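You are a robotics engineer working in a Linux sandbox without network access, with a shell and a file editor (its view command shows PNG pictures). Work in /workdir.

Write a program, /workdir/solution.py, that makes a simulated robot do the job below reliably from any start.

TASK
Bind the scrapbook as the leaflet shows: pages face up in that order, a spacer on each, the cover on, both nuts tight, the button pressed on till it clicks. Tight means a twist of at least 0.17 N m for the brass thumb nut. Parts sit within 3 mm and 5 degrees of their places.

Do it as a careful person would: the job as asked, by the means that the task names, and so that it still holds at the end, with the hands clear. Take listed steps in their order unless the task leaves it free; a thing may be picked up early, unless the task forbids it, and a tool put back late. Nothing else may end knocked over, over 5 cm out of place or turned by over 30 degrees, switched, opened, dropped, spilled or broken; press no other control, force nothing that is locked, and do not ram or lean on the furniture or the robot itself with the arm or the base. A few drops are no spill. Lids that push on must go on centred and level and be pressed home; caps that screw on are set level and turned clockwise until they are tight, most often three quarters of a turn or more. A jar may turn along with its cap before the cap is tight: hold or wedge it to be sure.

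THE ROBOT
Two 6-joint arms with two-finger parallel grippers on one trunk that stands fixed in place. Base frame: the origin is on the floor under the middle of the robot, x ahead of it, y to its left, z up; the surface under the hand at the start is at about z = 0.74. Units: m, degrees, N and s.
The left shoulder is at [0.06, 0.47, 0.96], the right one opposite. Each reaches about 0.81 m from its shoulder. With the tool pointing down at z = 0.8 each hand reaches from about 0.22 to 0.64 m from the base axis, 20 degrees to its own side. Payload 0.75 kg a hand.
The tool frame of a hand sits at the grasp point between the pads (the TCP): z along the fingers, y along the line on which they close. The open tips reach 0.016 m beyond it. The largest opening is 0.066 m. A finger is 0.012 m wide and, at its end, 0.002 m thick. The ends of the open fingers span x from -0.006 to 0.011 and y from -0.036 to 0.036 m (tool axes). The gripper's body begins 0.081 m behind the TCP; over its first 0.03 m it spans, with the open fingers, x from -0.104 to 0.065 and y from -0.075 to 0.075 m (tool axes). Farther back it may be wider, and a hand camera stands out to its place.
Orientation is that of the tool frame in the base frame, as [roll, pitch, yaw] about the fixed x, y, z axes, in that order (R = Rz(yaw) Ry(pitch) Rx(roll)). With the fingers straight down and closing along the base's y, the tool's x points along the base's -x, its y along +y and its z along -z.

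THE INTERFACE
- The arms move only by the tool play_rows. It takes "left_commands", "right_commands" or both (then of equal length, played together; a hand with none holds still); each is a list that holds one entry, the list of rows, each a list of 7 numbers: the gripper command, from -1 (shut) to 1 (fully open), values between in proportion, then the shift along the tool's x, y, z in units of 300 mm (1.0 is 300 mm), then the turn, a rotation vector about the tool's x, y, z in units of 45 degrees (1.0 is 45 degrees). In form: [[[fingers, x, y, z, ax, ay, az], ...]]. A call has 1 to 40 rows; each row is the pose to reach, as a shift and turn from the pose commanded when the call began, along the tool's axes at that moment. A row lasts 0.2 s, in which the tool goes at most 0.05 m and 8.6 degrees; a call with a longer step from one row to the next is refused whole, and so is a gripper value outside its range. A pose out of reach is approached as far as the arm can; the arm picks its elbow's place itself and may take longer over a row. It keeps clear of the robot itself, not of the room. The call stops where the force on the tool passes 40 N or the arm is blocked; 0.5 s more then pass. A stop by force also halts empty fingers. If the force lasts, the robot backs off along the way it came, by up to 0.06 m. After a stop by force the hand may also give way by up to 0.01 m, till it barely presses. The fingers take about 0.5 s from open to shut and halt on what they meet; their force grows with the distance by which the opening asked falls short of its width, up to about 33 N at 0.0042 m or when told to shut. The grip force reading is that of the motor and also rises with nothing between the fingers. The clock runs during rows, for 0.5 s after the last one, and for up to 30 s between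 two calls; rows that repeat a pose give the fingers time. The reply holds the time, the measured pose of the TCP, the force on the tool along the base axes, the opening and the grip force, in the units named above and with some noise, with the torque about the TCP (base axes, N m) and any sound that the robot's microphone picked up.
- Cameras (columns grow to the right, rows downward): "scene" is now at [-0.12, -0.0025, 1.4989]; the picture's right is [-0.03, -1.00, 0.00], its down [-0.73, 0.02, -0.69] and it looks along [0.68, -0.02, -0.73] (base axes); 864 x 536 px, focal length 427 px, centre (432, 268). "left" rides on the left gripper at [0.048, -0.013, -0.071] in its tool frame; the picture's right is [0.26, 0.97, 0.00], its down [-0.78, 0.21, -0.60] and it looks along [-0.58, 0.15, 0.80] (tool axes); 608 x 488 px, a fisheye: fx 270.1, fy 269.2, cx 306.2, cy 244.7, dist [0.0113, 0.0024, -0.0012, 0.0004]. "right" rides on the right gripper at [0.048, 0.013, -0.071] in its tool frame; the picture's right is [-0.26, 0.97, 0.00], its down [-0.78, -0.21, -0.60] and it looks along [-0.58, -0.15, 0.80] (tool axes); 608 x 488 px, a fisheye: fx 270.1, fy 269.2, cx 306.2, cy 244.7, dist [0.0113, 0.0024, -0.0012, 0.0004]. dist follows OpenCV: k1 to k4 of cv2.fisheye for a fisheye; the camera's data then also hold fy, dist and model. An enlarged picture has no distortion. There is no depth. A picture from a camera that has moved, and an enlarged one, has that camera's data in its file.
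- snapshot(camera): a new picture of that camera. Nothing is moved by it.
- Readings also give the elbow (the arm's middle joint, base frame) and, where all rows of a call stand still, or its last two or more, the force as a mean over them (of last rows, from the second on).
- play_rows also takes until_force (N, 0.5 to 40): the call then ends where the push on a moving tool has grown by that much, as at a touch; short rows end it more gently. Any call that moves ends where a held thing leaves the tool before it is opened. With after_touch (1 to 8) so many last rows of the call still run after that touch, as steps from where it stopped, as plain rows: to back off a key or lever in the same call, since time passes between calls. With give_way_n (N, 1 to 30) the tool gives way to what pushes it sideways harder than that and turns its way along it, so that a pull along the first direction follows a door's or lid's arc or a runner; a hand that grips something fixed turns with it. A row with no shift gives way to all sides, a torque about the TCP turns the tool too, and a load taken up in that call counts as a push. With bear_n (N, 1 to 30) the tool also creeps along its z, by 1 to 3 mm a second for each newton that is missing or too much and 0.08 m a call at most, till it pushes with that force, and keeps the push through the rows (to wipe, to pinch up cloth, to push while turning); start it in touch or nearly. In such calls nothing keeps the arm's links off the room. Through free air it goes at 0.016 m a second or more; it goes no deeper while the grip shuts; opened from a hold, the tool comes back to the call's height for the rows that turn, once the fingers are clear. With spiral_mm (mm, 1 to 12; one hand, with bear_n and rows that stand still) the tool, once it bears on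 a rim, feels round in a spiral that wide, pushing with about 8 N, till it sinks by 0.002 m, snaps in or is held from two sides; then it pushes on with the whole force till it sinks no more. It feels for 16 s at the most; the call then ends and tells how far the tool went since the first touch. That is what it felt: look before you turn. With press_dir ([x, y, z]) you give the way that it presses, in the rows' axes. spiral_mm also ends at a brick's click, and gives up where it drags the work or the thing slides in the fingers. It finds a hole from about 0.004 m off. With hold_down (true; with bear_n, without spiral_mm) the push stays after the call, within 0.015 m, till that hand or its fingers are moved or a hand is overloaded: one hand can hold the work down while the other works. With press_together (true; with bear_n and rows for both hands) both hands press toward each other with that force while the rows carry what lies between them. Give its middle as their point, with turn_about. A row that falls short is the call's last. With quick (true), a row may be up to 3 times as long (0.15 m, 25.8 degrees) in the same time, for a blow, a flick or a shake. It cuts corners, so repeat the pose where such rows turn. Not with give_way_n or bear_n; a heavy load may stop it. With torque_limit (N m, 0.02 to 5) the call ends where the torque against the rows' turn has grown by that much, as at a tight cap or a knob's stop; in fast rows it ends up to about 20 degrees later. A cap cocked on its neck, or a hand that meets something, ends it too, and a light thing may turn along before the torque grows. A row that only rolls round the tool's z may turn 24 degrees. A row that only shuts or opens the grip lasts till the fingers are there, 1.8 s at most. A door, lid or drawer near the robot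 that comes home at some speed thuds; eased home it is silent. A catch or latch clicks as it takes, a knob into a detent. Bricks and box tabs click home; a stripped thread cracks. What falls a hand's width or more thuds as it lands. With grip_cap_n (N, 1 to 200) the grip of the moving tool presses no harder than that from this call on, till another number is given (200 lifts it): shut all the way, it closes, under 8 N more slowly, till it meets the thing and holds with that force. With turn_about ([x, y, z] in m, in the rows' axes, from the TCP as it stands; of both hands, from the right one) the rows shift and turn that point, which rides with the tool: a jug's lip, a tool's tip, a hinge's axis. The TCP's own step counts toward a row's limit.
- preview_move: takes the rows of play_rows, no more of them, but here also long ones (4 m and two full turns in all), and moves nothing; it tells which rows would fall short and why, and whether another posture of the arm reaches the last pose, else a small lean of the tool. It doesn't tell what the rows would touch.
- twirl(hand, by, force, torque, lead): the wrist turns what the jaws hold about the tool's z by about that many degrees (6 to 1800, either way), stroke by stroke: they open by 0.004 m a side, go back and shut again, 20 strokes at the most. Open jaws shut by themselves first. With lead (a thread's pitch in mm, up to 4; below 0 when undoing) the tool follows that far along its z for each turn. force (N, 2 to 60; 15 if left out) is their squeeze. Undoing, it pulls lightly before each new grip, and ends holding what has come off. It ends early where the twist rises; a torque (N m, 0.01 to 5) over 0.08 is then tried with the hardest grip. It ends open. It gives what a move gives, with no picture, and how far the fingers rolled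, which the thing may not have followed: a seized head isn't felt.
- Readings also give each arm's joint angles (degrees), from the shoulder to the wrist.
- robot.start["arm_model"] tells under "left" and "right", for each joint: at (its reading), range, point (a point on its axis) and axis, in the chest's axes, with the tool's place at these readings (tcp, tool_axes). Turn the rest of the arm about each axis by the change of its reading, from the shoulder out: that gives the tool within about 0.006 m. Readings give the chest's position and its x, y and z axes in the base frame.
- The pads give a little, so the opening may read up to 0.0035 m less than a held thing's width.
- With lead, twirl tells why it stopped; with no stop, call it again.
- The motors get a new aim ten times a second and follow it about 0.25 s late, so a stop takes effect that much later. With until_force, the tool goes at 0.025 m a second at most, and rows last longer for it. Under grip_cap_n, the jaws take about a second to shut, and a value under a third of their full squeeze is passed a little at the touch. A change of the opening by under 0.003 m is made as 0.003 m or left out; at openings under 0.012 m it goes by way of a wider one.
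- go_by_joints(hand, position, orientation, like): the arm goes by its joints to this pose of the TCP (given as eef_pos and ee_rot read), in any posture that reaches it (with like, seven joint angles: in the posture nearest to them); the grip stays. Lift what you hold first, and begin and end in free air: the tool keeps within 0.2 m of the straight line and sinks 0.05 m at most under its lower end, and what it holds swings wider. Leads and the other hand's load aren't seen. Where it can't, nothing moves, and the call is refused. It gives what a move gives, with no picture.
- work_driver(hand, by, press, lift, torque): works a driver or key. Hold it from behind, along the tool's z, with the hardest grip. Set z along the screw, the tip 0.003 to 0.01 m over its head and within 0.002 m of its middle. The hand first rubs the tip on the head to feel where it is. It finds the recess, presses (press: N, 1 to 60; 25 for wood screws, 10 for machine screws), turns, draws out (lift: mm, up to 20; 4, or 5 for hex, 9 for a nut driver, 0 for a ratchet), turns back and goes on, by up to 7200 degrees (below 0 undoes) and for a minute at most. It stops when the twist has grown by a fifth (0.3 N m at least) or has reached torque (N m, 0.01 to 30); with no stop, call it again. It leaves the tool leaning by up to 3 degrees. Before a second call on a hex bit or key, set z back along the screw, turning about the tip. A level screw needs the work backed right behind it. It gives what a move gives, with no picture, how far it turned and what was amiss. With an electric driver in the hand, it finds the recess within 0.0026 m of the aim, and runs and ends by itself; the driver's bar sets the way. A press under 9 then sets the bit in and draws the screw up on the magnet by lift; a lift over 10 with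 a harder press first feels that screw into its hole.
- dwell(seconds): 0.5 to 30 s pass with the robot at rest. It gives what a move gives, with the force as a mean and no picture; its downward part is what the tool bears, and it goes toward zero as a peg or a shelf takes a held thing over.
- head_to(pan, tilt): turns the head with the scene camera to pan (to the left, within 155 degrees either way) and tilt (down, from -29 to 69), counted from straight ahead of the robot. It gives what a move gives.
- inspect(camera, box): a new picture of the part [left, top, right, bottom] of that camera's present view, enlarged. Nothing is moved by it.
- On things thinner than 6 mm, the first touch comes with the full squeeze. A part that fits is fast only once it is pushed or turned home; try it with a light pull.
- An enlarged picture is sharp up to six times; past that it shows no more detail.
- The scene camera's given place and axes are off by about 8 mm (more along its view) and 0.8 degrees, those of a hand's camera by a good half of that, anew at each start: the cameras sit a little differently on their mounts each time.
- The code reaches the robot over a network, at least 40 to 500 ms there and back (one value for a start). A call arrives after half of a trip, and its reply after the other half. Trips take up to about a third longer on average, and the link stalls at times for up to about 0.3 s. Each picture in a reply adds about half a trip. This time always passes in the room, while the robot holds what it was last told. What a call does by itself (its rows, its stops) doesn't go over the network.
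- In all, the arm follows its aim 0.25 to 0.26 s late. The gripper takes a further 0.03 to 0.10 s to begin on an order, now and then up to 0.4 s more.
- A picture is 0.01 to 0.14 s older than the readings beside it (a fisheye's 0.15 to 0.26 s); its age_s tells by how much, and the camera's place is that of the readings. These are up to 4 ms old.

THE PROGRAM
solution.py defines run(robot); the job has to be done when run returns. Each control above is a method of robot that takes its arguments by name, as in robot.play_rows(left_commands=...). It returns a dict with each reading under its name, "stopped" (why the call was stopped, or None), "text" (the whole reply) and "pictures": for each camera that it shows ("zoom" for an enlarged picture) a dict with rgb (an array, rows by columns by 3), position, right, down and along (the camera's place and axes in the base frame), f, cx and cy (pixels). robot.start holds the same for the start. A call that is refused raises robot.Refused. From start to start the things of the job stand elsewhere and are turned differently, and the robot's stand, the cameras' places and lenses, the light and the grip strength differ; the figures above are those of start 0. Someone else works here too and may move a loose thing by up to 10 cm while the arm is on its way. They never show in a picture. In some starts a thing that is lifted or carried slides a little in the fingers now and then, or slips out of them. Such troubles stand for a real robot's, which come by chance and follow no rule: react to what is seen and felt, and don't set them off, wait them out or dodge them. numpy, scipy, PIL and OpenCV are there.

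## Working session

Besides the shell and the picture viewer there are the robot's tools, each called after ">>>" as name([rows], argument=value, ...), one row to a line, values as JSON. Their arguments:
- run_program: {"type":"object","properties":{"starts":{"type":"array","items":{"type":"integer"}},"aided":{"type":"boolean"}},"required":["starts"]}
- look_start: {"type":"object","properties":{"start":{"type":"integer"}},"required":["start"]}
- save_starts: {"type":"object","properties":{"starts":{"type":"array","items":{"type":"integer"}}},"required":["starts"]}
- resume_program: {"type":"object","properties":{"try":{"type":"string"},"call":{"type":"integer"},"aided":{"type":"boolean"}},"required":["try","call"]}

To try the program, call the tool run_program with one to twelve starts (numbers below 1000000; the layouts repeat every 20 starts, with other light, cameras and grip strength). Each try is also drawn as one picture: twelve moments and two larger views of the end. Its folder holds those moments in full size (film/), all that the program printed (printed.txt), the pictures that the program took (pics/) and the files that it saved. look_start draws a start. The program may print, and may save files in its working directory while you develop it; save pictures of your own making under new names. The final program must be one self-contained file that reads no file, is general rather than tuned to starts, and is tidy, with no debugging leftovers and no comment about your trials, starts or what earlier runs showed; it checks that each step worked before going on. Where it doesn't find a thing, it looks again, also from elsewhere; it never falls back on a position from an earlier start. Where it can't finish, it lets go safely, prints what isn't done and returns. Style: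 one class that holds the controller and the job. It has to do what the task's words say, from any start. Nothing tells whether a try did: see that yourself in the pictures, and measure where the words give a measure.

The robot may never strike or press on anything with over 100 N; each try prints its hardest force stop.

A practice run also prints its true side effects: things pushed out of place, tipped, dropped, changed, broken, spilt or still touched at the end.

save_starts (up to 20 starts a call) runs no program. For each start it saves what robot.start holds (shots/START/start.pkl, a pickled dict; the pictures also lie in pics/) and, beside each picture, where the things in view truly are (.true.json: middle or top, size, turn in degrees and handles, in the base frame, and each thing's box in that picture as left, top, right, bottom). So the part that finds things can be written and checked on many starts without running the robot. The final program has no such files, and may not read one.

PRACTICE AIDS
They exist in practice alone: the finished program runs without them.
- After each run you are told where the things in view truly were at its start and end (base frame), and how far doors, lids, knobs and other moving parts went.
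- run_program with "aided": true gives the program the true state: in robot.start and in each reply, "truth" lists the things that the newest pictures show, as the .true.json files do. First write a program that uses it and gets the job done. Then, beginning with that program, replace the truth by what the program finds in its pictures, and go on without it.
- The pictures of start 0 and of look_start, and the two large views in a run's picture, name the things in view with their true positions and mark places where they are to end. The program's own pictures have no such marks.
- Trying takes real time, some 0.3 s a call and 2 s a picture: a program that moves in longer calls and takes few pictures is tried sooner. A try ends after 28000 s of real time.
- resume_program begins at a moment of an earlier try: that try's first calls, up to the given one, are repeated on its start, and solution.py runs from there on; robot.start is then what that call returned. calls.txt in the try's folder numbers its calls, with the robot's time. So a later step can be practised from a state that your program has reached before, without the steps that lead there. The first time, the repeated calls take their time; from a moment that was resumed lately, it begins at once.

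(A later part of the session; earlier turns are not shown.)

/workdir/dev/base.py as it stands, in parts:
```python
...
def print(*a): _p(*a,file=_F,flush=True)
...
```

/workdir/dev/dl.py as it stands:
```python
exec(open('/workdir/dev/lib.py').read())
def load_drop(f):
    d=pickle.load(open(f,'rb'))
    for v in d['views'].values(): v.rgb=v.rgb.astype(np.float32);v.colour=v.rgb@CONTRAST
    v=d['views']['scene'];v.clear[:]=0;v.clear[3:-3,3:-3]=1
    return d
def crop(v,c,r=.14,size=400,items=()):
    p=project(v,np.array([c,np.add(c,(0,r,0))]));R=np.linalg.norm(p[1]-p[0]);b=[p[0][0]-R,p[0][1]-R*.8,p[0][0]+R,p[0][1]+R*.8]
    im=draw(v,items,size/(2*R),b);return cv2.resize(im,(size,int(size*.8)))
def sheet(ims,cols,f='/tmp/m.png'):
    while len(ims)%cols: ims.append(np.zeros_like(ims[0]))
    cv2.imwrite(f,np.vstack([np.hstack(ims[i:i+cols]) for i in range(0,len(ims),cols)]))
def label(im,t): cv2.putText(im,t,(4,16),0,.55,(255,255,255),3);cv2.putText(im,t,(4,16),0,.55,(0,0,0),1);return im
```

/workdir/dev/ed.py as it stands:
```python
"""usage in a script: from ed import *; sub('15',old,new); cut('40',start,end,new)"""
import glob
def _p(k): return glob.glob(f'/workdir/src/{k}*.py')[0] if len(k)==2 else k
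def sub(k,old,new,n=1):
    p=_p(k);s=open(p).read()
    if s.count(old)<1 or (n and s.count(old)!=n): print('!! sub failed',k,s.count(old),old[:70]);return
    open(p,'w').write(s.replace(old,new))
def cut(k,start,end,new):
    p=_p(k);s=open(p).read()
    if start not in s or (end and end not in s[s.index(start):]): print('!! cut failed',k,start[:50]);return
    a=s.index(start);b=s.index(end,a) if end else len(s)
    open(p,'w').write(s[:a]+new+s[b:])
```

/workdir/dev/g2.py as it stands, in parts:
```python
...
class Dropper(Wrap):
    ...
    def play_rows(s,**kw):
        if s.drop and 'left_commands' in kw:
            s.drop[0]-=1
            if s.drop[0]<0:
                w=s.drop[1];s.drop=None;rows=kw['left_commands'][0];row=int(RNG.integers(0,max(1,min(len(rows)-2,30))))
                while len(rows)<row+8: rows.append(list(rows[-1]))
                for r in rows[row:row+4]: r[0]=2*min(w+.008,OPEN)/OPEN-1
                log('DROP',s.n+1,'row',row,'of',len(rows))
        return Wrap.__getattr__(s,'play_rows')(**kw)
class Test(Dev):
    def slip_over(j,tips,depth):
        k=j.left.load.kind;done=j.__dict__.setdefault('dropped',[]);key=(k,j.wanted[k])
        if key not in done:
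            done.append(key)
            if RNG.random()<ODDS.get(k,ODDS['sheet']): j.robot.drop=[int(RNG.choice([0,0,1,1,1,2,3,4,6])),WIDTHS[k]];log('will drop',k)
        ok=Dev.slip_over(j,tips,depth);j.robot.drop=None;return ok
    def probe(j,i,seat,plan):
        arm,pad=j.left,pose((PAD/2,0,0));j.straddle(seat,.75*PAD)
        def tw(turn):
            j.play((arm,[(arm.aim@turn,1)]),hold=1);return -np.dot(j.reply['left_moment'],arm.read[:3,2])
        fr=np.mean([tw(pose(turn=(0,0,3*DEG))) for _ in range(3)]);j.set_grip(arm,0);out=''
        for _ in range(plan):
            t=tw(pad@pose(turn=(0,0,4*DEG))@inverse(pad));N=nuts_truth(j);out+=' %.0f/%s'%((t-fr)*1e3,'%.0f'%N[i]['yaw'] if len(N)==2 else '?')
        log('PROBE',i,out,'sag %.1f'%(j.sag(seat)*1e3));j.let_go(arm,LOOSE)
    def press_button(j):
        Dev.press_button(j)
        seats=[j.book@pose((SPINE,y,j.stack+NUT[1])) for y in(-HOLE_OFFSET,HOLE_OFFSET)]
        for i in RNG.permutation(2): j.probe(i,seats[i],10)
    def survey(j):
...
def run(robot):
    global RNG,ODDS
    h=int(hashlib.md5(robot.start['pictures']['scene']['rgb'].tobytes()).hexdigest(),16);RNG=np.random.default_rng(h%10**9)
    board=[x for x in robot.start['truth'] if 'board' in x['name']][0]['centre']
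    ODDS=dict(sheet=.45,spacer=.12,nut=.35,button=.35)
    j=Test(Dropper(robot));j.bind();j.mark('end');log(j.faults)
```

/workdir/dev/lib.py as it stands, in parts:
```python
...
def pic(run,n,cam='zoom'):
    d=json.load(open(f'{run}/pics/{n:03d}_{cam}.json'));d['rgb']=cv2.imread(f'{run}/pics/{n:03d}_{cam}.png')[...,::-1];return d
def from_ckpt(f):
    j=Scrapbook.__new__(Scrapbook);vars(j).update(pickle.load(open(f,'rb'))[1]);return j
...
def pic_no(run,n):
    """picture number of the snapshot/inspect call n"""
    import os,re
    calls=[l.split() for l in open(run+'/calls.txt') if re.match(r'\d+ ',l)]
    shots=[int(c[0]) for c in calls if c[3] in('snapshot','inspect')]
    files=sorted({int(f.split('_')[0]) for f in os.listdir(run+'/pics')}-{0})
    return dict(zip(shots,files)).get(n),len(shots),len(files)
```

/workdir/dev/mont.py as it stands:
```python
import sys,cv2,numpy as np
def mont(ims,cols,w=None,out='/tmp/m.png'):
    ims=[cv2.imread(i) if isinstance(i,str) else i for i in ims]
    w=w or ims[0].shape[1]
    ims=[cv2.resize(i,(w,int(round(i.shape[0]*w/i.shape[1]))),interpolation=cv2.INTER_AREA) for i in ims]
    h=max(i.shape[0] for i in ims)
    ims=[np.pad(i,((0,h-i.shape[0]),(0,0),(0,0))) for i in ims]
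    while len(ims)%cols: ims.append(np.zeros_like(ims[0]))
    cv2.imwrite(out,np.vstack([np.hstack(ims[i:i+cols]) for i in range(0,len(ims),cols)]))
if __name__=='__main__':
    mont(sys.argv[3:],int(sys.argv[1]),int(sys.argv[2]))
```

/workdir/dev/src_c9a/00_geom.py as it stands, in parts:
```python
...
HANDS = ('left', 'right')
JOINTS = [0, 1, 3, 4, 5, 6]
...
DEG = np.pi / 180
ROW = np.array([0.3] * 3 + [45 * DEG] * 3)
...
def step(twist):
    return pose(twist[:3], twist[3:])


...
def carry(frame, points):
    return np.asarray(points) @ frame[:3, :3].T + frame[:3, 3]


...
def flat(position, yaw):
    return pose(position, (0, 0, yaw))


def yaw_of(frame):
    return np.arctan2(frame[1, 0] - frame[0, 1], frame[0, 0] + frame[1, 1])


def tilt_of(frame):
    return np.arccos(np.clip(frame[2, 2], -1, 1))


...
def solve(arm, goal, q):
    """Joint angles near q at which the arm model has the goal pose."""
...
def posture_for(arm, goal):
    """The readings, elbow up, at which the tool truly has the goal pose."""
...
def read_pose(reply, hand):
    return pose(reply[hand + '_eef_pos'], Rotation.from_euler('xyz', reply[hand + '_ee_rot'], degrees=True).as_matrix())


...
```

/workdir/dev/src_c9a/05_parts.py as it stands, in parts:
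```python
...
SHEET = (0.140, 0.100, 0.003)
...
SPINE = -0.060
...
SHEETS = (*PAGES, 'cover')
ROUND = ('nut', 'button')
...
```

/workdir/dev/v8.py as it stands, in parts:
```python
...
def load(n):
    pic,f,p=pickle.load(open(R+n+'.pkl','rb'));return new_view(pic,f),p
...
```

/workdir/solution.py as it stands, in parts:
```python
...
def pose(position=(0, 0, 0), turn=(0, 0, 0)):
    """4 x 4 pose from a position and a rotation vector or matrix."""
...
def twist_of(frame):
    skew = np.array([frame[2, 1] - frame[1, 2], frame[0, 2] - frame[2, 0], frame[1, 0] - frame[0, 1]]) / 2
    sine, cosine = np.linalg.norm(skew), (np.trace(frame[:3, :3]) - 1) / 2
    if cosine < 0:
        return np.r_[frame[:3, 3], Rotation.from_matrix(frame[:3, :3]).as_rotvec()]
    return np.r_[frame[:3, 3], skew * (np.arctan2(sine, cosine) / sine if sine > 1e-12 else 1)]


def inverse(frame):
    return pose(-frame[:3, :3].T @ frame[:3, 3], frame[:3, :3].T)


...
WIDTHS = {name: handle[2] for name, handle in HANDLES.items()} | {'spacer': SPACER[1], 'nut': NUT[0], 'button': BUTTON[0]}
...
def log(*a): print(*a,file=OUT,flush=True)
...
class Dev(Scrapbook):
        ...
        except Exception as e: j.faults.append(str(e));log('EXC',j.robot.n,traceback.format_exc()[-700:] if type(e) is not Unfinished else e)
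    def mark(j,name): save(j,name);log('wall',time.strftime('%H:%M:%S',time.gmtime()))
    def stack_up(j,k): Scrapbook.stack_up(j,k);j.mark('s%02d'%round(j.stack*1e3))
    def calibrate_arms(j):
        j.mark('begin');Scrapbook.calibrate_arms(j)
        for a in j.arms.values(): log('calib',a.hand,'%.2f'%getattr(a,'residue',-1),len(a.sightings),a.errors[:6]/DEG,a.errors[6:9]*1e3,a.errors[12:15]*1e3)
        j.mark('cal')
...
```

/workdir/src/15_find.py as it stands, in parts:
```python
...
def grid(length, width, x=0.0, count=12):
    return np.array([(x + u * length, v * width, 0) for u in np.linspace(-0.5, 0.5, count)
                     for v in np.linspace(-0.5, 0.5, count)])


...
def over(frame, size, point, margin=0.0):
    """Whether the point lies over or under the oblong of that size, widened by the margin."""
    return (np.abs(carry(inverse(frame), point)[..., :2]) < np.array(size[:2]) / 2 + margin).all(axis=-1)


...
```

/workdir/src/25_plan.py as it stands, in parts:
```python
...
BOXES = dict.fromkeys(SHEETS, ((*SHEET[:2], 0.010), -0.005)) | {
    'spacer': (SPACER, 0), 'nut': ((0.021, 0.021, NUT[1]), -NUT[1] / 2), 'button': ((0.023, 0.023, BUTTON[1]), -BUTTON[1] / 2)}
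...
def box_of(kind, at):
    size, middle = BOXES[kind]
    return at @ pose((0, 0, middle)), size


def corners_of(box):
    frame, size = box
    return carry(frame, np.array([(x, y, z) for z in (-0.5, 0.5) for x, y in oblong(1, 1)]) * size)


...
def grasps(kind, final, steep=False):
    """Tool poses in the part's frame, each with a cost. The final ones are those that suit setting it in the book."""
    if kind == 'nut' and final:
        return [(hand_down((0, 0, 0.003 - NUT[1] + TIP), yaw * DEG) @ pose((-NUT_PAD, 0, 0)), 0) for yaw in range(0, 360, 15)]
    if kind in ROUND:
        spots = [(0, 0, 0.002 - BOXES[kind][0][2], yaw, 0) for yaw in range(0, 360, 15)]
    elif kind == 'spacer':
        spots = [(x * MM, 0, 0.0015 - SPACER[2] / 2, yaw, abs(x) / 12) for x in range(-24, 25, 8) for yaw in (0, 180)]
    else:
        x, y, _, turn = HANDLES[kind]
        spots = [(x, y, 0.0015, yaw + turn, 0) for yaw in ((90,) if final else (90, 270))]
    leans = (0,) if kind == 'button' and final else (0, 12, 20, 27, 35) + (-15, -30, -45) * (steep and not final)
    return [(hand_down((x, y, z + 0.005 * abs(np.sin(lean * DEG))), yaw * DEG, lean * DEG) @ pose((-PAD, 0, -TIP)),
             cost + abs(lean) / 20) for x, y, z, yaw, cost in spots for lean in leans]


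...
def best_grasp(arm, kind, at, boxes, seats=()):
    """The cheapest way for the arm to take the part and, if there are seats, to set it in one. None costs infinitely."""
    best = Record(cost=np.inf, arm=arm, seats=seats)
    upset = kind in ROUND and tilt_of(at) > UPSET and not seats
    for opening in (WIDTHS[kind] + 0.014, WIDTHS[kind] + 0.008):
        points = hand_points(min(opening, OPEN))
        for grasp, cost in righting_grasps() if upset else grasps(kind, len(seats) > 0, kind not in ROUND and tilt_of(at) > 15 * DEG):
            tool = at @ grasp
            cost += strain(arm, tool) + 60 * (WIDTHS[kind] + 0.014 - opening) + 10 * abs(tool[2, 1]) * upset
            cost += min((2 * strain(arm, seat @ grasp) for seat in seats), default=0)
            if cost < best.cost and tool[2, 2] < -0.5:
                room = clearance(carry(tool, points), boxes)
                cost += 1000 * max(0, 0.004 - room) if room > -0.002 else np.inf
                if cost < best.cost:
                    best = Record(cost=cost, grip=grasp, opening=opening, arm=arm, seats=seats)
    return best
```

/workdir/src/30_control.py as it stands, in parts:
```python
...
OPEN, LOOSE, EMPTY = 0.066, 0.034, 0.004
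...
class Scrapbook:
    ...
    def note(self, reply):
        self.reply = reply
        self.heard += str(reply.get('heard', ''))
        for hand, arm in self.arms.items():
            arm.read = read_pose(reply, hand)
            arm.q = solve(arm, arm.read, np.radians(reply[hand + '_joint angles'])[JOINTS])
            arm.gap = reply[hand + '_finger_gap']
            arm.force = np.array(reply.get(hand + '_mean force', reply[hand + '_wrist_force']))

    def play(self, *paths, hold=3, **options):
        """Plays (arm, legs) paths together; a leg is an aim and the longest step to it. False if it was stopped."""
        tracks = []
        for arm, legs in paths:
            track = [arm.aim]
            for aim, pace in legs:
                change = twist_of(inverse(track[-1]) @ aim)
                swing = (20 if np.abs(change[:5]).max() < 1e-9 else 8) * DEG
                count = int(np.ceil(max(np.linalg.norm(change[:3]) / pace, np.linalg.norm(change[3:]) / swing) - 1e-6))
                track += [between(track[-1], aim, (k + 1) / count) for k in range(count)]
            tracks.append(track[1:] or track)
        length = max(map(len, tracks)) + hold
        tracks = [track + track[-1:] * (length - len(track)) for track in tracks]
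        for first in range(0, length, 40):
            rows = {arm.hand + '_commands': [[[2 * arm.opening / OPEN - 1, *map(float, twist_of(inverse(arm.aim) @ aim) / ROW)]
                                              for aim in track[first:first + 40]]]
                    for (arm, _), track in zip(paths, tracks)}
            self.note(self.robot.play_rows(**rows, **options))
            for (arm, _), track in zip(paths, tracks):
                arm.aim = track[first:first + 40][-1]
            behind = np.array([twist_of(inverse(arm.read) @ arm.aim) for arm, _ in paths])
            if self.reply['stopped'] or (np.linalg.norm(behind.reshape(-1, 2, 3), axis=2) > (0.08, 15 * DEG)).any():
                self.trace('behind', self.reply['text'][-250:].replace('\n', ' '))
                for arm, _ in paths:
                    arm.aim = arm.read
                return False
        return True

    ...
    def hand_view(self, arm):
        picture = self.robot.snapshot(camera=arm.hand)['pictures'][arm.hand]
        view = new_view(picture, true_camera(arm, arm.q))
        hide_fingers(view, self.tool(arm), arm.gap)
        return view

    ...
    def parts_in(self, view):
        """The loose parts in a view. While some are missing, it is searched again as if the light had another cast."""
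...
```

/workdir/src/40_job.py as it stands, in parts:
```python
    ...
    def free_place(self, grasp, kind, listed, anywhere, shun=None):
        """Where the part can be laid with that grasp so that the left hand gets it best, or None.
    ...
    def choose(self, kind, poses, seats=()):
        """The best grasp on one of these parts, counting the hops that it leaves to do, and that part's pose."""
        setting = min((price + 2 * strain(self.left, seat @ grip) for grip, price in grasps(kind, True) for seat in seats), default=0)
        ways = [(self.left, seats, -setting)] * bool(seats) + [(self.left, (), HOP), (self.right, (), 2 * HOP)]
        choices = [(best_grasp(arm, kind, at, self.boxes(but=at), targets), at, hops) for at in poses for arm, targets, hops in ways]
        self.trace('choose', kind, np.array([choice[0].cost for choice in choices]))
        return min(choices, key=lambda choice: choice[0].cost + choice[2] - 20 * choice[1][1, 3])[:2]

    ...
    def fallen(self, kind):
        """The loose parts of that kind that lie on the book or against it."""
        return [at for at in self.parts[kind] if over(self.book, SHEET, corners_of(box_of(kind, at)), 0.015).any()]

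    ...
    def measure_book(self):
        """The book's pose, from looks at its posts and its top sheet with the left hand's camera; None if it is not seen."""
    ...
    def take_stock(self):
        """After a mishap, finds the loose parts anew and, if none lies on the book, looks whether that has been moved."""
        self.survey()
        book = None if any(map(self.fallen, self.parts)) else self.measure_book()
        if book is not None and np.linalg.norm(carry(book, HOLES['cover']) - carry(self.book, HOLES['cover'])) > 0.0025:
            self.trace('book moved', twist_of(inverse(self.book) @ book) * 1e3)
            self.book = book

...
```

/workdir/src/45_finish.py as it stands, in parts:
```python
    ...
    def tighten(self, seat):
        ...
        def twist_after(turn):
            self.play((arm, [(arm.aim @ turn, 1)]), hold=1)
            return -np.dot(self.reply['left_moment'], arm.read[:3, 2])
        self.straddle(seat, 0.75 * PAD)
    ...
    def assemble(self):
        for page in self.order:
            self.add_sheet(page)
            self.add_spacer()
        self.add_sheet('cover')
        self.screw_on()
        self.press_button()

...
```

```bash
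cd /workdir; PYTHONPATH=dev python3 - <<'E'
from ed import *
sub('40','''        return [at for at in self.parts[kind] if over(self.book, SHEET, corners_of(box_of(kind, at)), 0.015).any()]''',
'''        body = grid(*BOXES[kind][0][:2])
        return [at for at in self.parts[kind] if over(self.book, SHEET, carry(at, body), 0.015).any()]''')
E
cat dev/v12.py; cat dev/v22.py
```

```text
exec(open('dev/lib.py').read())
class Fake(Scrapbook):
    def __init__(j,s):
        vars(j).update(vars(from_ckpt('runs/024_start43/stack.ckpt')));j.log=[]
        T=json.load(open(f'shots/{s}/pics/000_scene.true.json'))['things'];j.stack=j.face=.001
        c=[t for t in T if 'board' in t['name']][0]['centre'];j.board=flat((*c[:2],BOARD_TOP),0);j.book=j.board@FRAME
        j.wanted=dict.fromkeys(SHEETS,1)|{'spacer':5,'nut':2,'button':1};j.parts={k:[] for k in j.wanted}
        for a in j.arms.values(): a.errors[6:12]=0;a.errors[6]=SH;a.load=None
        for t in T:
            n=t['name'];p=np.array(t['centre'])
            for k in SHEETS:
                if n.startswith('black' if k=='cover' else k): j.parts[k].append(flat((*p[:2],.761),t['yaw']*DEG))
            if 'spacer' in n:
                at=flat(p,(t['yaw']+90)*DEG);ti=t['tilt']%180
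                if ti>25: at=min((at@pose(turn=(r*ti*DEG,0,0)) for r in (1,-1)),key=lambda a:a[0,2])
                elif ti: at=min((at@pose(turn=(0,r*ti*DEG,0)) for r in (1,-1)),key=lambda a:a[0,2])
                j.parts['spacer'].append(at)
            if 'nut' in n: j.parts['nut'].append(pose((*p[:2],.764)))
            if 'button' in n: j.parts['button'].append(pose((*p[:2],.761)))
        j.risers=[inverse(j.board)@j.parts[n][0] for n in SHEETS]
    def survey(j): j.log.append('SURVEY')
    def seek(j,k): raise Unfinished('seek '+k)
    def take(j,g,k,at):
        j.parts[k]=[o for o in j.parts[k] if o is not at];g.arm.load=Record(kind=k,held=inverse(g.grip),source=at)
        j.log.append(('%s:%s%.0f'%(g.arm.hand[0],k[:2],g.cost)) if not g.seats else '%s%.0f'%(k[:2].upper(),g.cost));return True
    def lay_down(j,a,at): j.parts[a.load.kind].append(at);return True
    def topple(j,at):
        j.log.append('topple');j.parts['spacer']=[o if o is not at else flat((at[0,3]+.014,at[1,3],.744),np.arctan2(at[1,0],at[0,0])) for o in j.parts['spacer']]
    def slide_board(j,ax,pl):
        d=np.zeros(3);d[ax]=pl-j.board[ax,3]
        if abs(d[ax])<.015: return
        j.log.append('%s%+.0f'%('xy'[ax],d[ax]*1e3))
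        def mv(at):
            if over(j.board,BOARD,at[:3,3]): return shifted(at,*d)
            return flat((*at[:2,3],.744),np.arctan2(at[1,0],at[0,0])) if tilt_of(at)<60*DEG else at
        j.parts={k:[mv(a) for a in v] for k,v in j.parts.items()};j.board=shifted(j.board,*d);j.book=j.board@FRAME
SH=0
for s in map(int,sys.argv[1:]):
    j=Fake(s);home=j.board[:2,3].copy();t0=time.process_time()
    try:
        j.gather();j.slide_board(0,max(home[0]-.045,shoulder(j.left)[0]+.375));j.slide_board(1,.15)
        for k in [k for p in PAGES for k in (p,'spacer')]+['cover']:
            top=j.book@pose((0,0,j.stack))
            j.fetch(k,[top@flat((SPINE,0,.004),y) for y in (-np.pi/2,np.pi/2)] if k=='spacer' else [top@pose((0,0,.003))]);j.stack+=.008 if k=="spacer" else .003;j.face=j.face if k=="spacer" else j.stack
        for y in (-.03,.03): j.fetch('nut',turned(j.book@pose((SPINE,y,j.stack+.013))))
        j.fetch('button',turned(j.book@pose((*STUD[:2],j.stack+.01))))
    except Unfinished as e: j.log.append('FAIL '+str(e))
    print(s,' '.join(j.log),'| %.0fs'%(time.process_time()-t0),flush=True)
"""initial survey on earlier runs against the truth"""
exec(open('/workdir/dev/dl.py').read())
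from multiprocessing import Pool
import os
def kind_of(n):
    for k in ('spacer','nut','button',*PAGES):
        if k in n: return k
    return 'cover' if 'front cover' in n else None
def centre(k,at): return carry(at,(0,0,{'nut':-.007,'button':-.005,'spacer':0}.get(k,.002)))
def one(run):
    Z=sorted(int(f[:3]) for f in os.listdir(run+'/pics') if f.endswith('zoom.png'))[:3];S=[pic(run,n) for n in Z]
    S=[p for p in S if abs(p['cy']-S[0]['cy'])<1 or 0]
    v=mosaic(S);T={}
    for l in open(run+'/truth.txt'):
        n,t,tr=json.loads(l)
        if n>8: break
        for i,x in enumerate(tr): T[(x['name'],tuple(np.round(x['centre'],2)))]=x
    T=list(T.values());j=Scrapbook.__new__(Scrapbook);t0=time.process_time()
    vars(j).update(board=None,book=None,stack=.001,face=.001,scene=Record(frame=v.frame),left=0,right=0,wanted=dict.fromkeys(SHEETS,1)|{'spacer':5,'nut':2,'button':1})
    j.park=lambda*a:0;j.scene_view=lambda:v;j.survey();P=j.parts
    tb=[x['centre'] for x in T if 'board' in x['name']][0];off=np.r_[j.board[:2,3]-tb[:2],0];R=flat((0,0,0),-yaw_of(j.board))[:3,:3]
    out='%s %4.1fs'%(run[5:],time.process_time()-t0);ims=[]
    for k in P:
        U=[x for x in T if kind_of(x['name'])==k]
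        for at in P[k]:
            c=R@(centre(k,at)-j.board[:3,3])+j.board[:3,3]-off
            t=min(U,key=lambda t:np.linalg.norm(c-t['centre']));e=(c-t['centre'])*1e3
            tt=t['tilt'] if k!='spacer' else min(t['tilt'],180-t['tilt']);ye=wrapped(yaw_of(at)-t['yaw']*DEG)/DEG if k in SHEETS else 0
            if np.abs(e).max()>3.5 or abs(tilt_of(at)/DEG-tt)>5 or abs(ye)>5: out+=' | %s %s %.0f/%d y%.0f'%(k,e.round().astype(int),tilt_of(at)/DEG,tt,ye);ims.append(label(crop(v,at[:3,3],.12 if k in SHEETS else .06,300,[(MODELS[k],at)]),run[5:]+k))
        if len(P[k])<j.wanted[k]: out+=' | MISSING '+k
    return out,ims
if __name__=='__main__':
    F=[f for f in sorted(glob.glob('runs/0[3-9]*_start*')) if os.path.exists(f+'/begin.ckpt') and os.path.exists(f+'/truth.txt') and os.path.getsize(f+'/truth.txt') and (not sys.argv[1:] or any(a in f for a in sys.argv[1:]))];I=[]
    for o,ims in Pool(2).imap(one,F):
        print(o,flush=True) if '|' in o else print('.',end='');I+=ims
    print(len(F))
    if I: sheet(I[:30],min(6,len(I)))
```

```bash
cd /workdir; sed -i 's/j.stack=j.face=.001/j.stack=.001;j.face=0;j.fitted=[]/; s/j.face=j.face if k=="spacer" else j.stack/j.face=j.face if k=="spacer" else j.stack;j.fitted=[("spacer",flat((SPINE,0,j.stack-.004),np.pi\/2))]*(k=="spacer")/' dev/v12.py; sed -i 's/stack=.001,face=.001,/stack=.001,face=0,fitted=[],/' dev/v22.py
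(timeout 560 python3 dev/v12.py 0 1 2 3 4 5 6 7 8 9 > /tmp/a.txt 2>&1 &) ; timeout 560 python3 dev/v12.py 10 11 12 13 14 15 16 17 18 19 > /tmp/b.txt 2>&1; sleep 20; cat /tmp/a.txt /tmp/b.txt | cut -c1-220
```

```text
Traceback (most recent call last):
  File "/workdir/dev/v12.py", line 41, in <module>
    j.gather();j.slide_board(0,max(home[0]-.045,shoulder(j.left)[0]+.375));j.slide_board(1,.15)
    ~~~~~~~~^^
  File "src", line 1532, in gather
  File "src", line 1394, in choose
  File "src", line 963, in best_grasp
  File "src", line 938, in grasps
TypeError: can't multiply sequence by non-int of type 'numpy.bool'
Traceback (most recent call last):
  File "/workdir/dev/v12.py", line 41, in <module>
    j.gather();j.slide_board(0,max(home[0]-.045,shoulder(j.left)[0]+.375));j.slide_board(1,.15)
    ~~~~~~~~^^
  File "src", line 1532, in gather
  File "src", line 1394, in choose
  File "src", line 963, in best_grasp
  File "src", line 938, in grasps
TypeError: can't multiply sequence by non-int of type 'numpy.bool'
```

```bash
cd /workdir; PYTHONPATH=dev python3 - <<'E'
from ed import *
sub('25',"""    leans = (0,) if kind == 'button' and final else (0, 12, 20, 27, 35) + (-15, -30, -45) * (steep and not final)
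""","""    leans = (0,) if kind == 'button' and final else (0, 12, 20, 27, 35)
    if kind in SHEETS and steep and not final:
        leans += (-15, -30, -45)
""")
sub('25',"kind not in ROUND and tilt_of(at) > 15 * DEG):","tilt_of(at) > 15 * DEG):")
E
(timeout 560 python3 dev/v12.py 0 1 2 3 4 5 6 7 8 9 > /tmp/a.txt 2>&1 &) ; timeout 560 python3 dev/v12.py 10 11 12 13 14 15 16 17 18 19 > /tmp/b.txt 2>&1; sleep 15; cat /tmp/a.txt /tmp/b.txt | cut -c1-220
```

```text
0 r:sp0 x+30 topple SURVEY r:sp0 x-30 y+120 GR1 SP0 RE1 SP0 BL2 SP1 l:bu0 r:ye2 YE1 SP3 PI2 r:sp0 SP0 r:co0 CO1 NU0 NU0 BU0 | 9s
1 r:sp0 l:sp2 x-45 y+170 GR1 SP0 RE1 SP0 BL2 SP3 r:ye2 YE1 r:sp0 SP0 PI3 r:sp0 SP0 r:co0 CO1 NU0 NU0 BU1 | 6s
2 x-45 y+170 GR1 SP0 RE1 SP3 BL2 r:sp0 SP0 r:ye2 YE1 r:sp0 SP0 PI3 r:sp1 SP0 r:co0 CO1 NU0 NU0 BU0 | 3s
3 r:sp0 r:sp1 x-45 y+120 GR1 SP0 RE1 SP1 BL2 SP3 r:ye2 l:ye1 YE1 r:sp0 SP0 PI3 r:sp0 SP0 r:co0 CO2 NU0 NU0 BU0 | 7s
4 r:sp0 x-45 y+170 GR1 SP0 RE1 SP0 BL2 SP0 r:ye2 YE1 SP7 PI3 r:sp0 SP0 r:co0 CO1 NU0 NU0 BU0 | 3s
5 r:sp0 l:sp1 x+30 l:sp0 x-30 y+120 GR1 SP0 RE1 SP0 BL2 SP0 r:ye2 YE2 SP0 PI2 r:sp0 SP0 r:co0 CO1 NU0 NU0 BU0 | 23s
6 l:sp2 y+120 GR1 SP2 RE1 SP0 BL2 r:sp0 SP0 r:ye2 YE1 r:sp0 SP0 PI2 r:sp0 SP0 r:co0 CO1 NU0 NU0 BU0 | 6s
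7 r:sp0 x-45 y+170 GR1 SP0 RE1 SP1 BL2 SP1 r:ye2 YE1 r:sp0 SP0 PI3 r:sp0 SP0 r:co0 CO1 NU0 NU0 BU0 | 3s
10 r:sp0 x-45 y+170 GR1 SP0 RE1 SP3 BL2 r:sp0 SP0 r:ye2 YE1 r:sp0 SP0 PI3 r:sp0 SP0 r:co0 CO1 NU0 NU0 BU0 | 4s
11 r:sp0 y+120 GR1 SP0 RE1 SP1 BL2 SP3 r:ye2 YE1 r:sp0 SP0 PI2 r:sp0 SP0 r:co0 CO1 NU0 NU0 BU0 | 3s
12 y+120 GR1 SP1 RE1 SP1 BL2 SP3 r:ye2 YE1 r:sp0 SP0 PI2 r:sp0 SP0 r:co0 CO1 NU0 NU0 BU0 | 3s
13 r:sp0 r:sp0 x-45 y+170 GR1 SP0 RE1 SP0 BL2 SP6 r:ye2 l:ye1 YE1 r:sp0 SP0 PI3 r:sp0 SP0 r:co0 CO1 NU0 NU0 BU0 | 6s
14 r:sp0 x-45 y+170 GR1 SP0 RE1 SP0 BL2 SP5 r:ye2 YE2 r:sp0 SP0 PI3 r:sp0 SP0 r:co0 CO1 NU0 NU0 BU0 | 4s
15 x+30 r:sp0 x-30 y+120 GR1 SP0 RE1 SP1 BL2 SP3 r:ye2 YE2 SP4 PI2 r:sp0 SP0 r:co0 CO1 NU0 NU0 BU0 | 3s
16 r:sp0 x-45 y+170 GR1 SP0 RE1 SP1 BL2 SP5 r:ye2 l:ye1 YE1 r:sp0 SP0 PI3 r:sp0 SP0 r:co0 CO1 NU0 NU0 BU0 | 5s
17 l:sp1 x-45 y+120 GR1 SP0 RE1 SP0 BL2 SP3 r:ye2 YE1 r:sp0 SP0 PI3 r:sp0 SP0 r:co0 CO1 NU0 NU0 BU0 | 6s
18 l:sp0 y+120 GR1 SP1 RE1 SP3 BL2 r:sp0 SP0 r:ye2 YE1 r:sp0 SP0 PI2 r:sp0 SP0 r:co0 CO1 NU0 NU0 BU0 | 7s
19 y+120 GR1 SP0 RE1 SP3 BL2 r:sp0 SP0 r:ye2 YE1 r:sp0 SP0 PI2 r:sp0 SP0 r:co0 CO1 NU0 NU0 BU0 | 3s
```

```bash
cd /workdir; tail -2 /tmp/a.txt | cut -c1-200; cat > dev/v26.py <<'E'
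exec(open('/workdir/dev/lib.py').read())
j=from_ckpt('runs/038_start108/end.ckpt');k='red';at=j.parts[k][0];j.fitted=[('spacer',flat((SPINE,0,j.stack-.004),np.pi/2))]
g=j.choose(k,[at])[0];print(g.cost,g.arm.hand,(at@g.grip)[:3,2],len(j.fallen(k)))
p=j.free_place(g,k,at,True);print(p[:3,3],yaw_of(p)/DEG,(p@g.grip)[:3,2],posture_for(g.arm,p@g.grip)/DEG,posture_for(g.arm,at@g.grip)/DEG)
j=from_ckpt('runs/038_start104/s23.ckpt');j.fitted=[];j.stack=j.face=.015;print([a[:3,3] for a in j.parts['spacer']],len(j.fallen('spacer')))
seats=[j.book@flat((SPINE,0,j.stack+.004),y) for y in(-np.pi/2,np.pi/2)]
for st in(.004,.015,.026,.037,.048):
    j.stack=j.face=st;g,at=j.choose('spacer',j.fallen('spacer'),seats);print(st,g.cost,bool(g.seats))
E
python3 dev/v26.py
```

```text
8 r:sp0 y+120 GR1 SP0 RE1 SP1 BL2 SP3 r:ye2 YE1 r:sp0 SP0 PI2 r:sp0 SP0 r:co0 CO1 NU0 NU0 BU0 | 3s
9 x-45 y+220 GR1 SP0 RE1 SP3 BL2 r:sp0 SP0 r:ye2 YE1 r:sp0 SP0 PI3 r:sp0 SP0 r:co0 CO1 NU0 NU0 BU0 | 3s
1.519499263088263 left [ 0.29 -0.15 -0.94] 1
[0.35 0.2  0.75] 179.36341359741226 [ 0.01  0.5  -0.87] [ 52.82  40.91  91.99 -16.23  72.57 -26.49] [ 23.92  26.94 100.35   3.49  33.28  15.4 ]
[array([ 0.41, -0.11,  0.76]), array([ 0.38, -0.17,  0.75]), array([0.51, 0.25, 0.75])] 1
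0.004 5.543412011283135 True
0.015 5.903412011283136 True
0.026 inf True
0.037 inf True
0.048 inf True
```

```bash
cd /workdir; cp dev/g2.py dev/g3.py; PYTHONPATH=dev python3 - <<'E'
from ed import *
sub('dev/g3.py',"j.robot.drop=[int(RNG.choice([0,0,1,1,1,2,3,4,6])),WIDTHS[k]]","j.robot.drop=[int(RNG.choice([0,0,0,0,1,2] if k in SHEETS else [0,1,1,2,2,3,4,5])),WIDTHS[k]]")
sub('dev/g3.py',"row=int(RNG.integers(0,max(1,min(len(rows)-2,30))))","top=max(1,min(len(rows)-2,30));row=int(RNG.integers(top//3 if top>10 else 0,top))")
sub('dev/g3.py',"ODDS=dict(sheet=.45,spacer=.12,nut=.35,button=.35)","ODDS=dict(sheet=.22,spacer=.12,nut=.45,button=.3)")
sub('dev/g3.py',"    def survey(j):","""    def mark(j,name):
        Dev.mark(j,name)
        if name==WHEN:
            b=j.measure_book();log('REMEASURE',name,None if b is None else twist_of(inverse(j.book@pose((SPINE,0,0)))@b@pose((SPINE,0,0)))*(1e3,1e3,1e3,57,57,57))
    def survey(j):""")
sub('dev/g3.py',"global RNG,ODDS","global RNG,ODDS,WHEN")
sub('dev/g3.py',"    j=Test(","    WHEN=RNG.choice(['s12','s15','s34','s37','s48','s56','s59','nuts'])\n    j=Test(")
sub('dev/g3.py',"for i in RNG.permutation(2): j.probe(i,seats[i],10)","for i in RNG.permutation(2): j.probe(i,seats[i],8)")
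E
python3 dev/mk.py dev/g3.py; python3 -m pyflakes solution.py 2>/dev/null | head; cp -r src dev/src_c10a; sed -n '/def screw_on/,/def find_stud/p' src/45_finish.py
```

```text
    def screw_on(self):
        """Screws a nut onto each post. As each presses the stack together under the other, both are tried till they hold."""
        for y in (-HOLE_OFFSET, HOLE_OFFSET):
            seat = pose((SPINE, y, self.stack + NUT[1]))
            self.thread('nut', turned(seat))
            self.fitted.append(('nut', seat))
            self.wanted['nut'] -= 1
            self.screw_down(self.book @ seat)
        seats = [self.book @ seat for _, seat in self.fitted]
        for _ in range(4):
            slack = [seat for seat in seats if not self.tighten(seat)]
            if not slack:
                break
            for seat in slack:
                self.screw_down(seat)
        else:
            self.faults.append('the nuts do not stay tight')
        if not all(self.in_place('nut', seat) for seat in seats):
            self.faults.append('a nut is not seen to sit on the cover')

    def find_stud(self):
```

```bash
cd /workdir; cat > dev/fake.py <<'E'
"""runs the job's code on a kinematic dummy, to catch plain errors: fake.py [mishap odds]"""
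exec(open('/workdir/dev/lib.py').read())
import os
run='runs/038_start112';RNG=np.random.default_rng(int(sys.argv[2]) if len(sys.argv)>2 else 0);ODD=float(sys.argv[1]) if sys.argv[1:] else 0
L=pic(run,pic_no(run,pickle.load(open(run+'/s15.ckpt','rb'))[0])[0],'left')
class Rob:
    Refused=KeyError
    def __init__(s,j): s.j=j;s.n=0;s.width=.02;s.turns=0
    def reply(s,stop=None):
        r={'stopped':stop,'text':'','left_moment':[0,0,RNG.choice([.1,.25,.35])],'heard':'click' if RNG.random()<.2 else ''}
        for h,a in s.j.arms.items():
            T=s.T[h];q=solve(a,T,a.q);full=np.zeros(7);full[JOINTS]=np.degrees(q)
            r|={h+'_eef_pos':T[:3,3],h+'_ee_rot':Rotation.from_matrix(T[:3,:3]).as_euler('xyz',degrees=True),h+'_joint angles':full,h+'_finger_gap':max(s.g[h],s.width),h+'_wrist_force':[0,0,0]}
        return r
    def play_rows(s,torque_limit=None,**kw):
        s.n+=1
        for h in HANDS:
            if h+'_commands' in kw:
                R=np.array(kw[h+'_commands'][0]);assert len(R)<=40 and np.abs(R[:,0]).max()<=1,R
                s.T[h]=s.T[h]@step(R[-1,1:]*ROW);s.g[h]=(R[-1,0]+1)/2*OPEN
        return s.reply('torque' if torque_limit and RNG.random()<.3 else None)
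    def snapshot(s,camera): return {'pictures':{camera:L}}
class J(Scrapbook):
    def sight(j,v,k,at): Scrapbook.sight(j,v,k,at);return at
    def take(j,g,k,at): j.robot.width=WIDTHS[k]-.001;return Scrapbook.take(j,g,k,at)
    def check_load(j,a):
        h=a.load.held;Scrapbook.check_load(j,a);a.load.held=h
        if RNG.random()<ODD: print('lost',a.load.kind);j.parts[a.load.kind].append(a.load.source);a.load=None;return False
        return True
    def in_place(j,k,at): Scrapbook.in_place(j,k,at);return k=='nut' and not j.wanted[k] or sum(map(len,j.parts.values()))<sum(j.wanted.values()) or not j.wanted[k]
    def survey(j): j.parts_in(j.hand_view(j.left)) if RNG.random()<.3 else 0
    def trace(j,t,*a): print(t,*a) if t in('hop','book moved','tighten') else 0
j=J.__new__(J);vars(j).update(pickle.load(open(run+'/book.ckpt','rb'))[1]);j.face=0;j.fitted=[];j.robot=r=Rob(j)
for a in j.arms.values(): a.lag[:]=0;a.aim=a.read
r.T={h:a.read for h,a in j.arms.items()};r.g={h:OPEN for h in HANDS};j.note(r.reply())
print(j.measure_book());j.assemble();print(j.faults,j.wanted,r.n)
E
time python3 dev/fake.py 0.12 1 2>&1 | tail -40 | cut -c1-160
```

```text
tighten 183.2831786887888 [  0.    66.65  66.65  66.65 166.62 166.62 -83.31 -83.31 -83.31 166.62 -83.31] sag -3.5069455251200976
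tighten 233.26950014936756 [   0.   -133.3   116.63  116.63   16.66   16.66   16.66  116.63 -133.3  -133.3    16.66] sag -3.5069455251205417
tighten 149.95896438173628 [  0.   199.95 -49.99  99.97  99.97  99.97 199.95 -49.99  99.97 199.95 199.95] sag -3.5069455251205417
tighten 316.5800359169988 [   0.    -66.65 -216.61   33.32 -216.61 -216.61  -66.65   33.32 -216.61 -216.61   33.32] sag -3.5069455251203197
tighten 233.26950014936753 [   0.   -133.3   116.63  116.63  116.63  116.63  116.63   16.66   16.66  116.63   16.66] sag -3.5069455251202086
tighten 149.95940064595007 [  0.    99.97  99.97 199.95 199.95 -49.99 -49.99 199.95 -49.99  99.97 199.95] sag -3.5061573711605565
tighten 149.9594006459501 [  0.    99.97  99.97 -49.99  99.97 199.95 -49.99  99.97 -49.99 199.95 -49.99] sag -3.5061573711608895
tighten 183.28371190060557 [  0.    66.65 -83.31 166.62 166.62 166.62 -83.31 166.62 -83.31  66.65  66.65] sag -3.5061573711602234
tighten 149.95940064595007 [  0.    99.97 -49.99 -49.99 -49.99 -49.99 -49.99 199.95  99.97  99.97 199.95] sag -3.5061573711603344
tighten 149.95940064595007 [  0.   199.95  99.97 199.95 199.95 199.95 199.95 -49.99 -49.99 199.95 199.95] sag -3.5061573711605565
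tighten 233.26950014936753 [   0.   -133.3  -133.3    16.66  116.63 -133.3    16.66 -133.3  -133.3   116.63   16.66] sag -3.5069455250852366
tighten 249.93233440991676 [   0.     -0.      0.     99.97   -0.     -0.   -149.96   99.97   99.97    0.     99.97] sag -3.506157371158225
tighten 99.97264292115753 [  0.   149.96 149.96  -0.   249.93 249.93  -0.    -0.   249.93 249.93  -0.  ] sag -3.5069455251202086
tighten 183.28371190060557 [  0.    66.65  66.65 -83.31 166.62  66.65 166.62 166.62 -83.31  66.65  66.65] sag -3.5061573711603344
tighten 266.59449003724455 [   0.     83.31 -166.62 -166.62   83.31  -16.66 -166.62 -166.62  -16.66   83.31 -166.62] sag -3.5061573711600014
tighten 316.5809569192279 [   0.     33.32   33.32   33.32 -216.61  -66.65  -66.65  -66.65 -216.61   33.32 -216.61] sag -3.5061573711608895
tighten 316.5809569192279 [   0.     33.32 -216.61  -66.65   33.32 -216.61   33.32 -216.61   33.32  -66.65   33.32] sag -3.5061573711603344
tighten 183.28371190060557 [  0.   -83.31 -83.31 166.62 -83.31 166.62  66.65 166.62  66.65 166.62 -83.31] sag -3.5061573711604455
tighten 283.2558216099463 [   0.     66.65   66.65 -183.28  -33.32  -33.32   66.65 -183.28   66.65  -33.32   66.65] sag -3.5069455250857917
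tighten 183.28371190060557 [  0.    66.65  66.65 -83.31 -83.31 -83.31 166.62 -83.31  66.65 166.62  66.65] sag -3.50615737115878
tighten 283.2558216099463 [   0.   -183.28   66.65  -33.32  -33.32   66.65  -33.32  -33.32 -183.28  -33.32  -33.32] sag -3.5069455251205417
tighten 316.5800359169988 [   0.     33.32 -216.61 -216.61   33.32   33.32  -66.65 -216.61 -216.61  -66.65   33.32] sag -3.5069455251204307
tighten 183.28317868878878 [  0.   -83.31 -83.31 -83.31 -83.31 -83.31 166.62 -83.31 -83.31 166.62 -83.31] sag -3.5069455251205417
tighten 349.9042502240512 [   0.   -249.93   -0.      0.   -249.93   -0.   -249.93  -99.97  -99.97 -249.93   -0.  ] sag -3.5069455251208748
tighten 233.26950014936753 [   0.     16.66 -133.3   116.63   16.66  116.63 -133.3  -133.3    16.66 -133.3  -133.3 ] sag -3.5069455251204307
tighten 283.2566456645724 [   0.   -183.28 -183.28 -183.28   66.65   66.65 -183.28 -183.28   66.65  -33.32  -33.32] sag -3.5061573711597793
tighten 233.27017878258897 [   0.    116.64 -133.3    16.66  116.64 -133.3    16.66   16.66 -133.3  -133.3  -133.3 ] sag -3.5061573711604455
tighten 316.5809569192279 [   0.   -216.61 -216.61 -216.61 -216.61  -66.65 -216.61  -66.65   33.32 -216.61 -216.61] sag -3.5061573711606675
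tighten 183.28371190060565 [  0.    66.65  66.65 -83.31 166.62 -83.31 166.62 -83.31 -83.31 -83.31  66.65] sag -3.5061573711607785
tighten 199.94586752793342 [  0.   149.96 -99.97  49.99 -99.97 -99.97  49.99 149.96  49.99  49.99 149.96] sag -3.5061573711606675
tighten 199.94528584231506 [  0.   149.96 149.96 -99.97 -99.97 -99.97  49.99 149.96 -99.97 149.96 149.96] sag -3.5069455250860138
tighten 349.9052681738834 [   0.    -99.97 -249.93   -0.    -99.97 -249.93 -249.93 -249.93   -0.    -99.97   -0.  ] sag -3.506157371158447
tighten 183.28317868878878 [  0.   -83.31 -83.31 -83.31  66.65 -83.31 -83.31  66.65  66.65 166.62 166.62] sag -3.5069455251205417
tighten 183.28317868878878 [  0.   166.62 166.62 -83.31 -83.31 166.62 166.62  66.65 -83.31  66.65 166.62] sag -3.5069455251203197
tighten 183.28317868878878 [  0.   -83.31  66.65 -83.31 -83.31  66.65  66.65  66.65 166.62 166.62 166.62] sag -3.5069455251203197
tighten 149.95896438173628 [  0.    99.97 199.95  99.97  99.97  99.97 199.95  99.97 -49.99 199.95 199.95] sag -3.5069455251203197
tighten 149.95896438173628 [  0.   199.95 199.95  99.97  99.97  99.97 -49.99 -49.99 -49.99  99.97 -49.99] sag -3.5069455251205417
tighten 99.97293376396672 [  0.   249.93   0.   149.96 149.96  -0.    -0.   249.93  -0.   249.93   0.  ] sag -3.5061573711602234
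lost button
['the nuts do not stay tight'] {'green': 0, 'red': 0, 'blue': 0, 'yellow': 0, 'pink': 0, 'cover': 0, 'spacer': 0, 'nut': 0, 'button': 0} 2071
real	0m53.929s
user	0m51.541s
sys	0m0.769s
```

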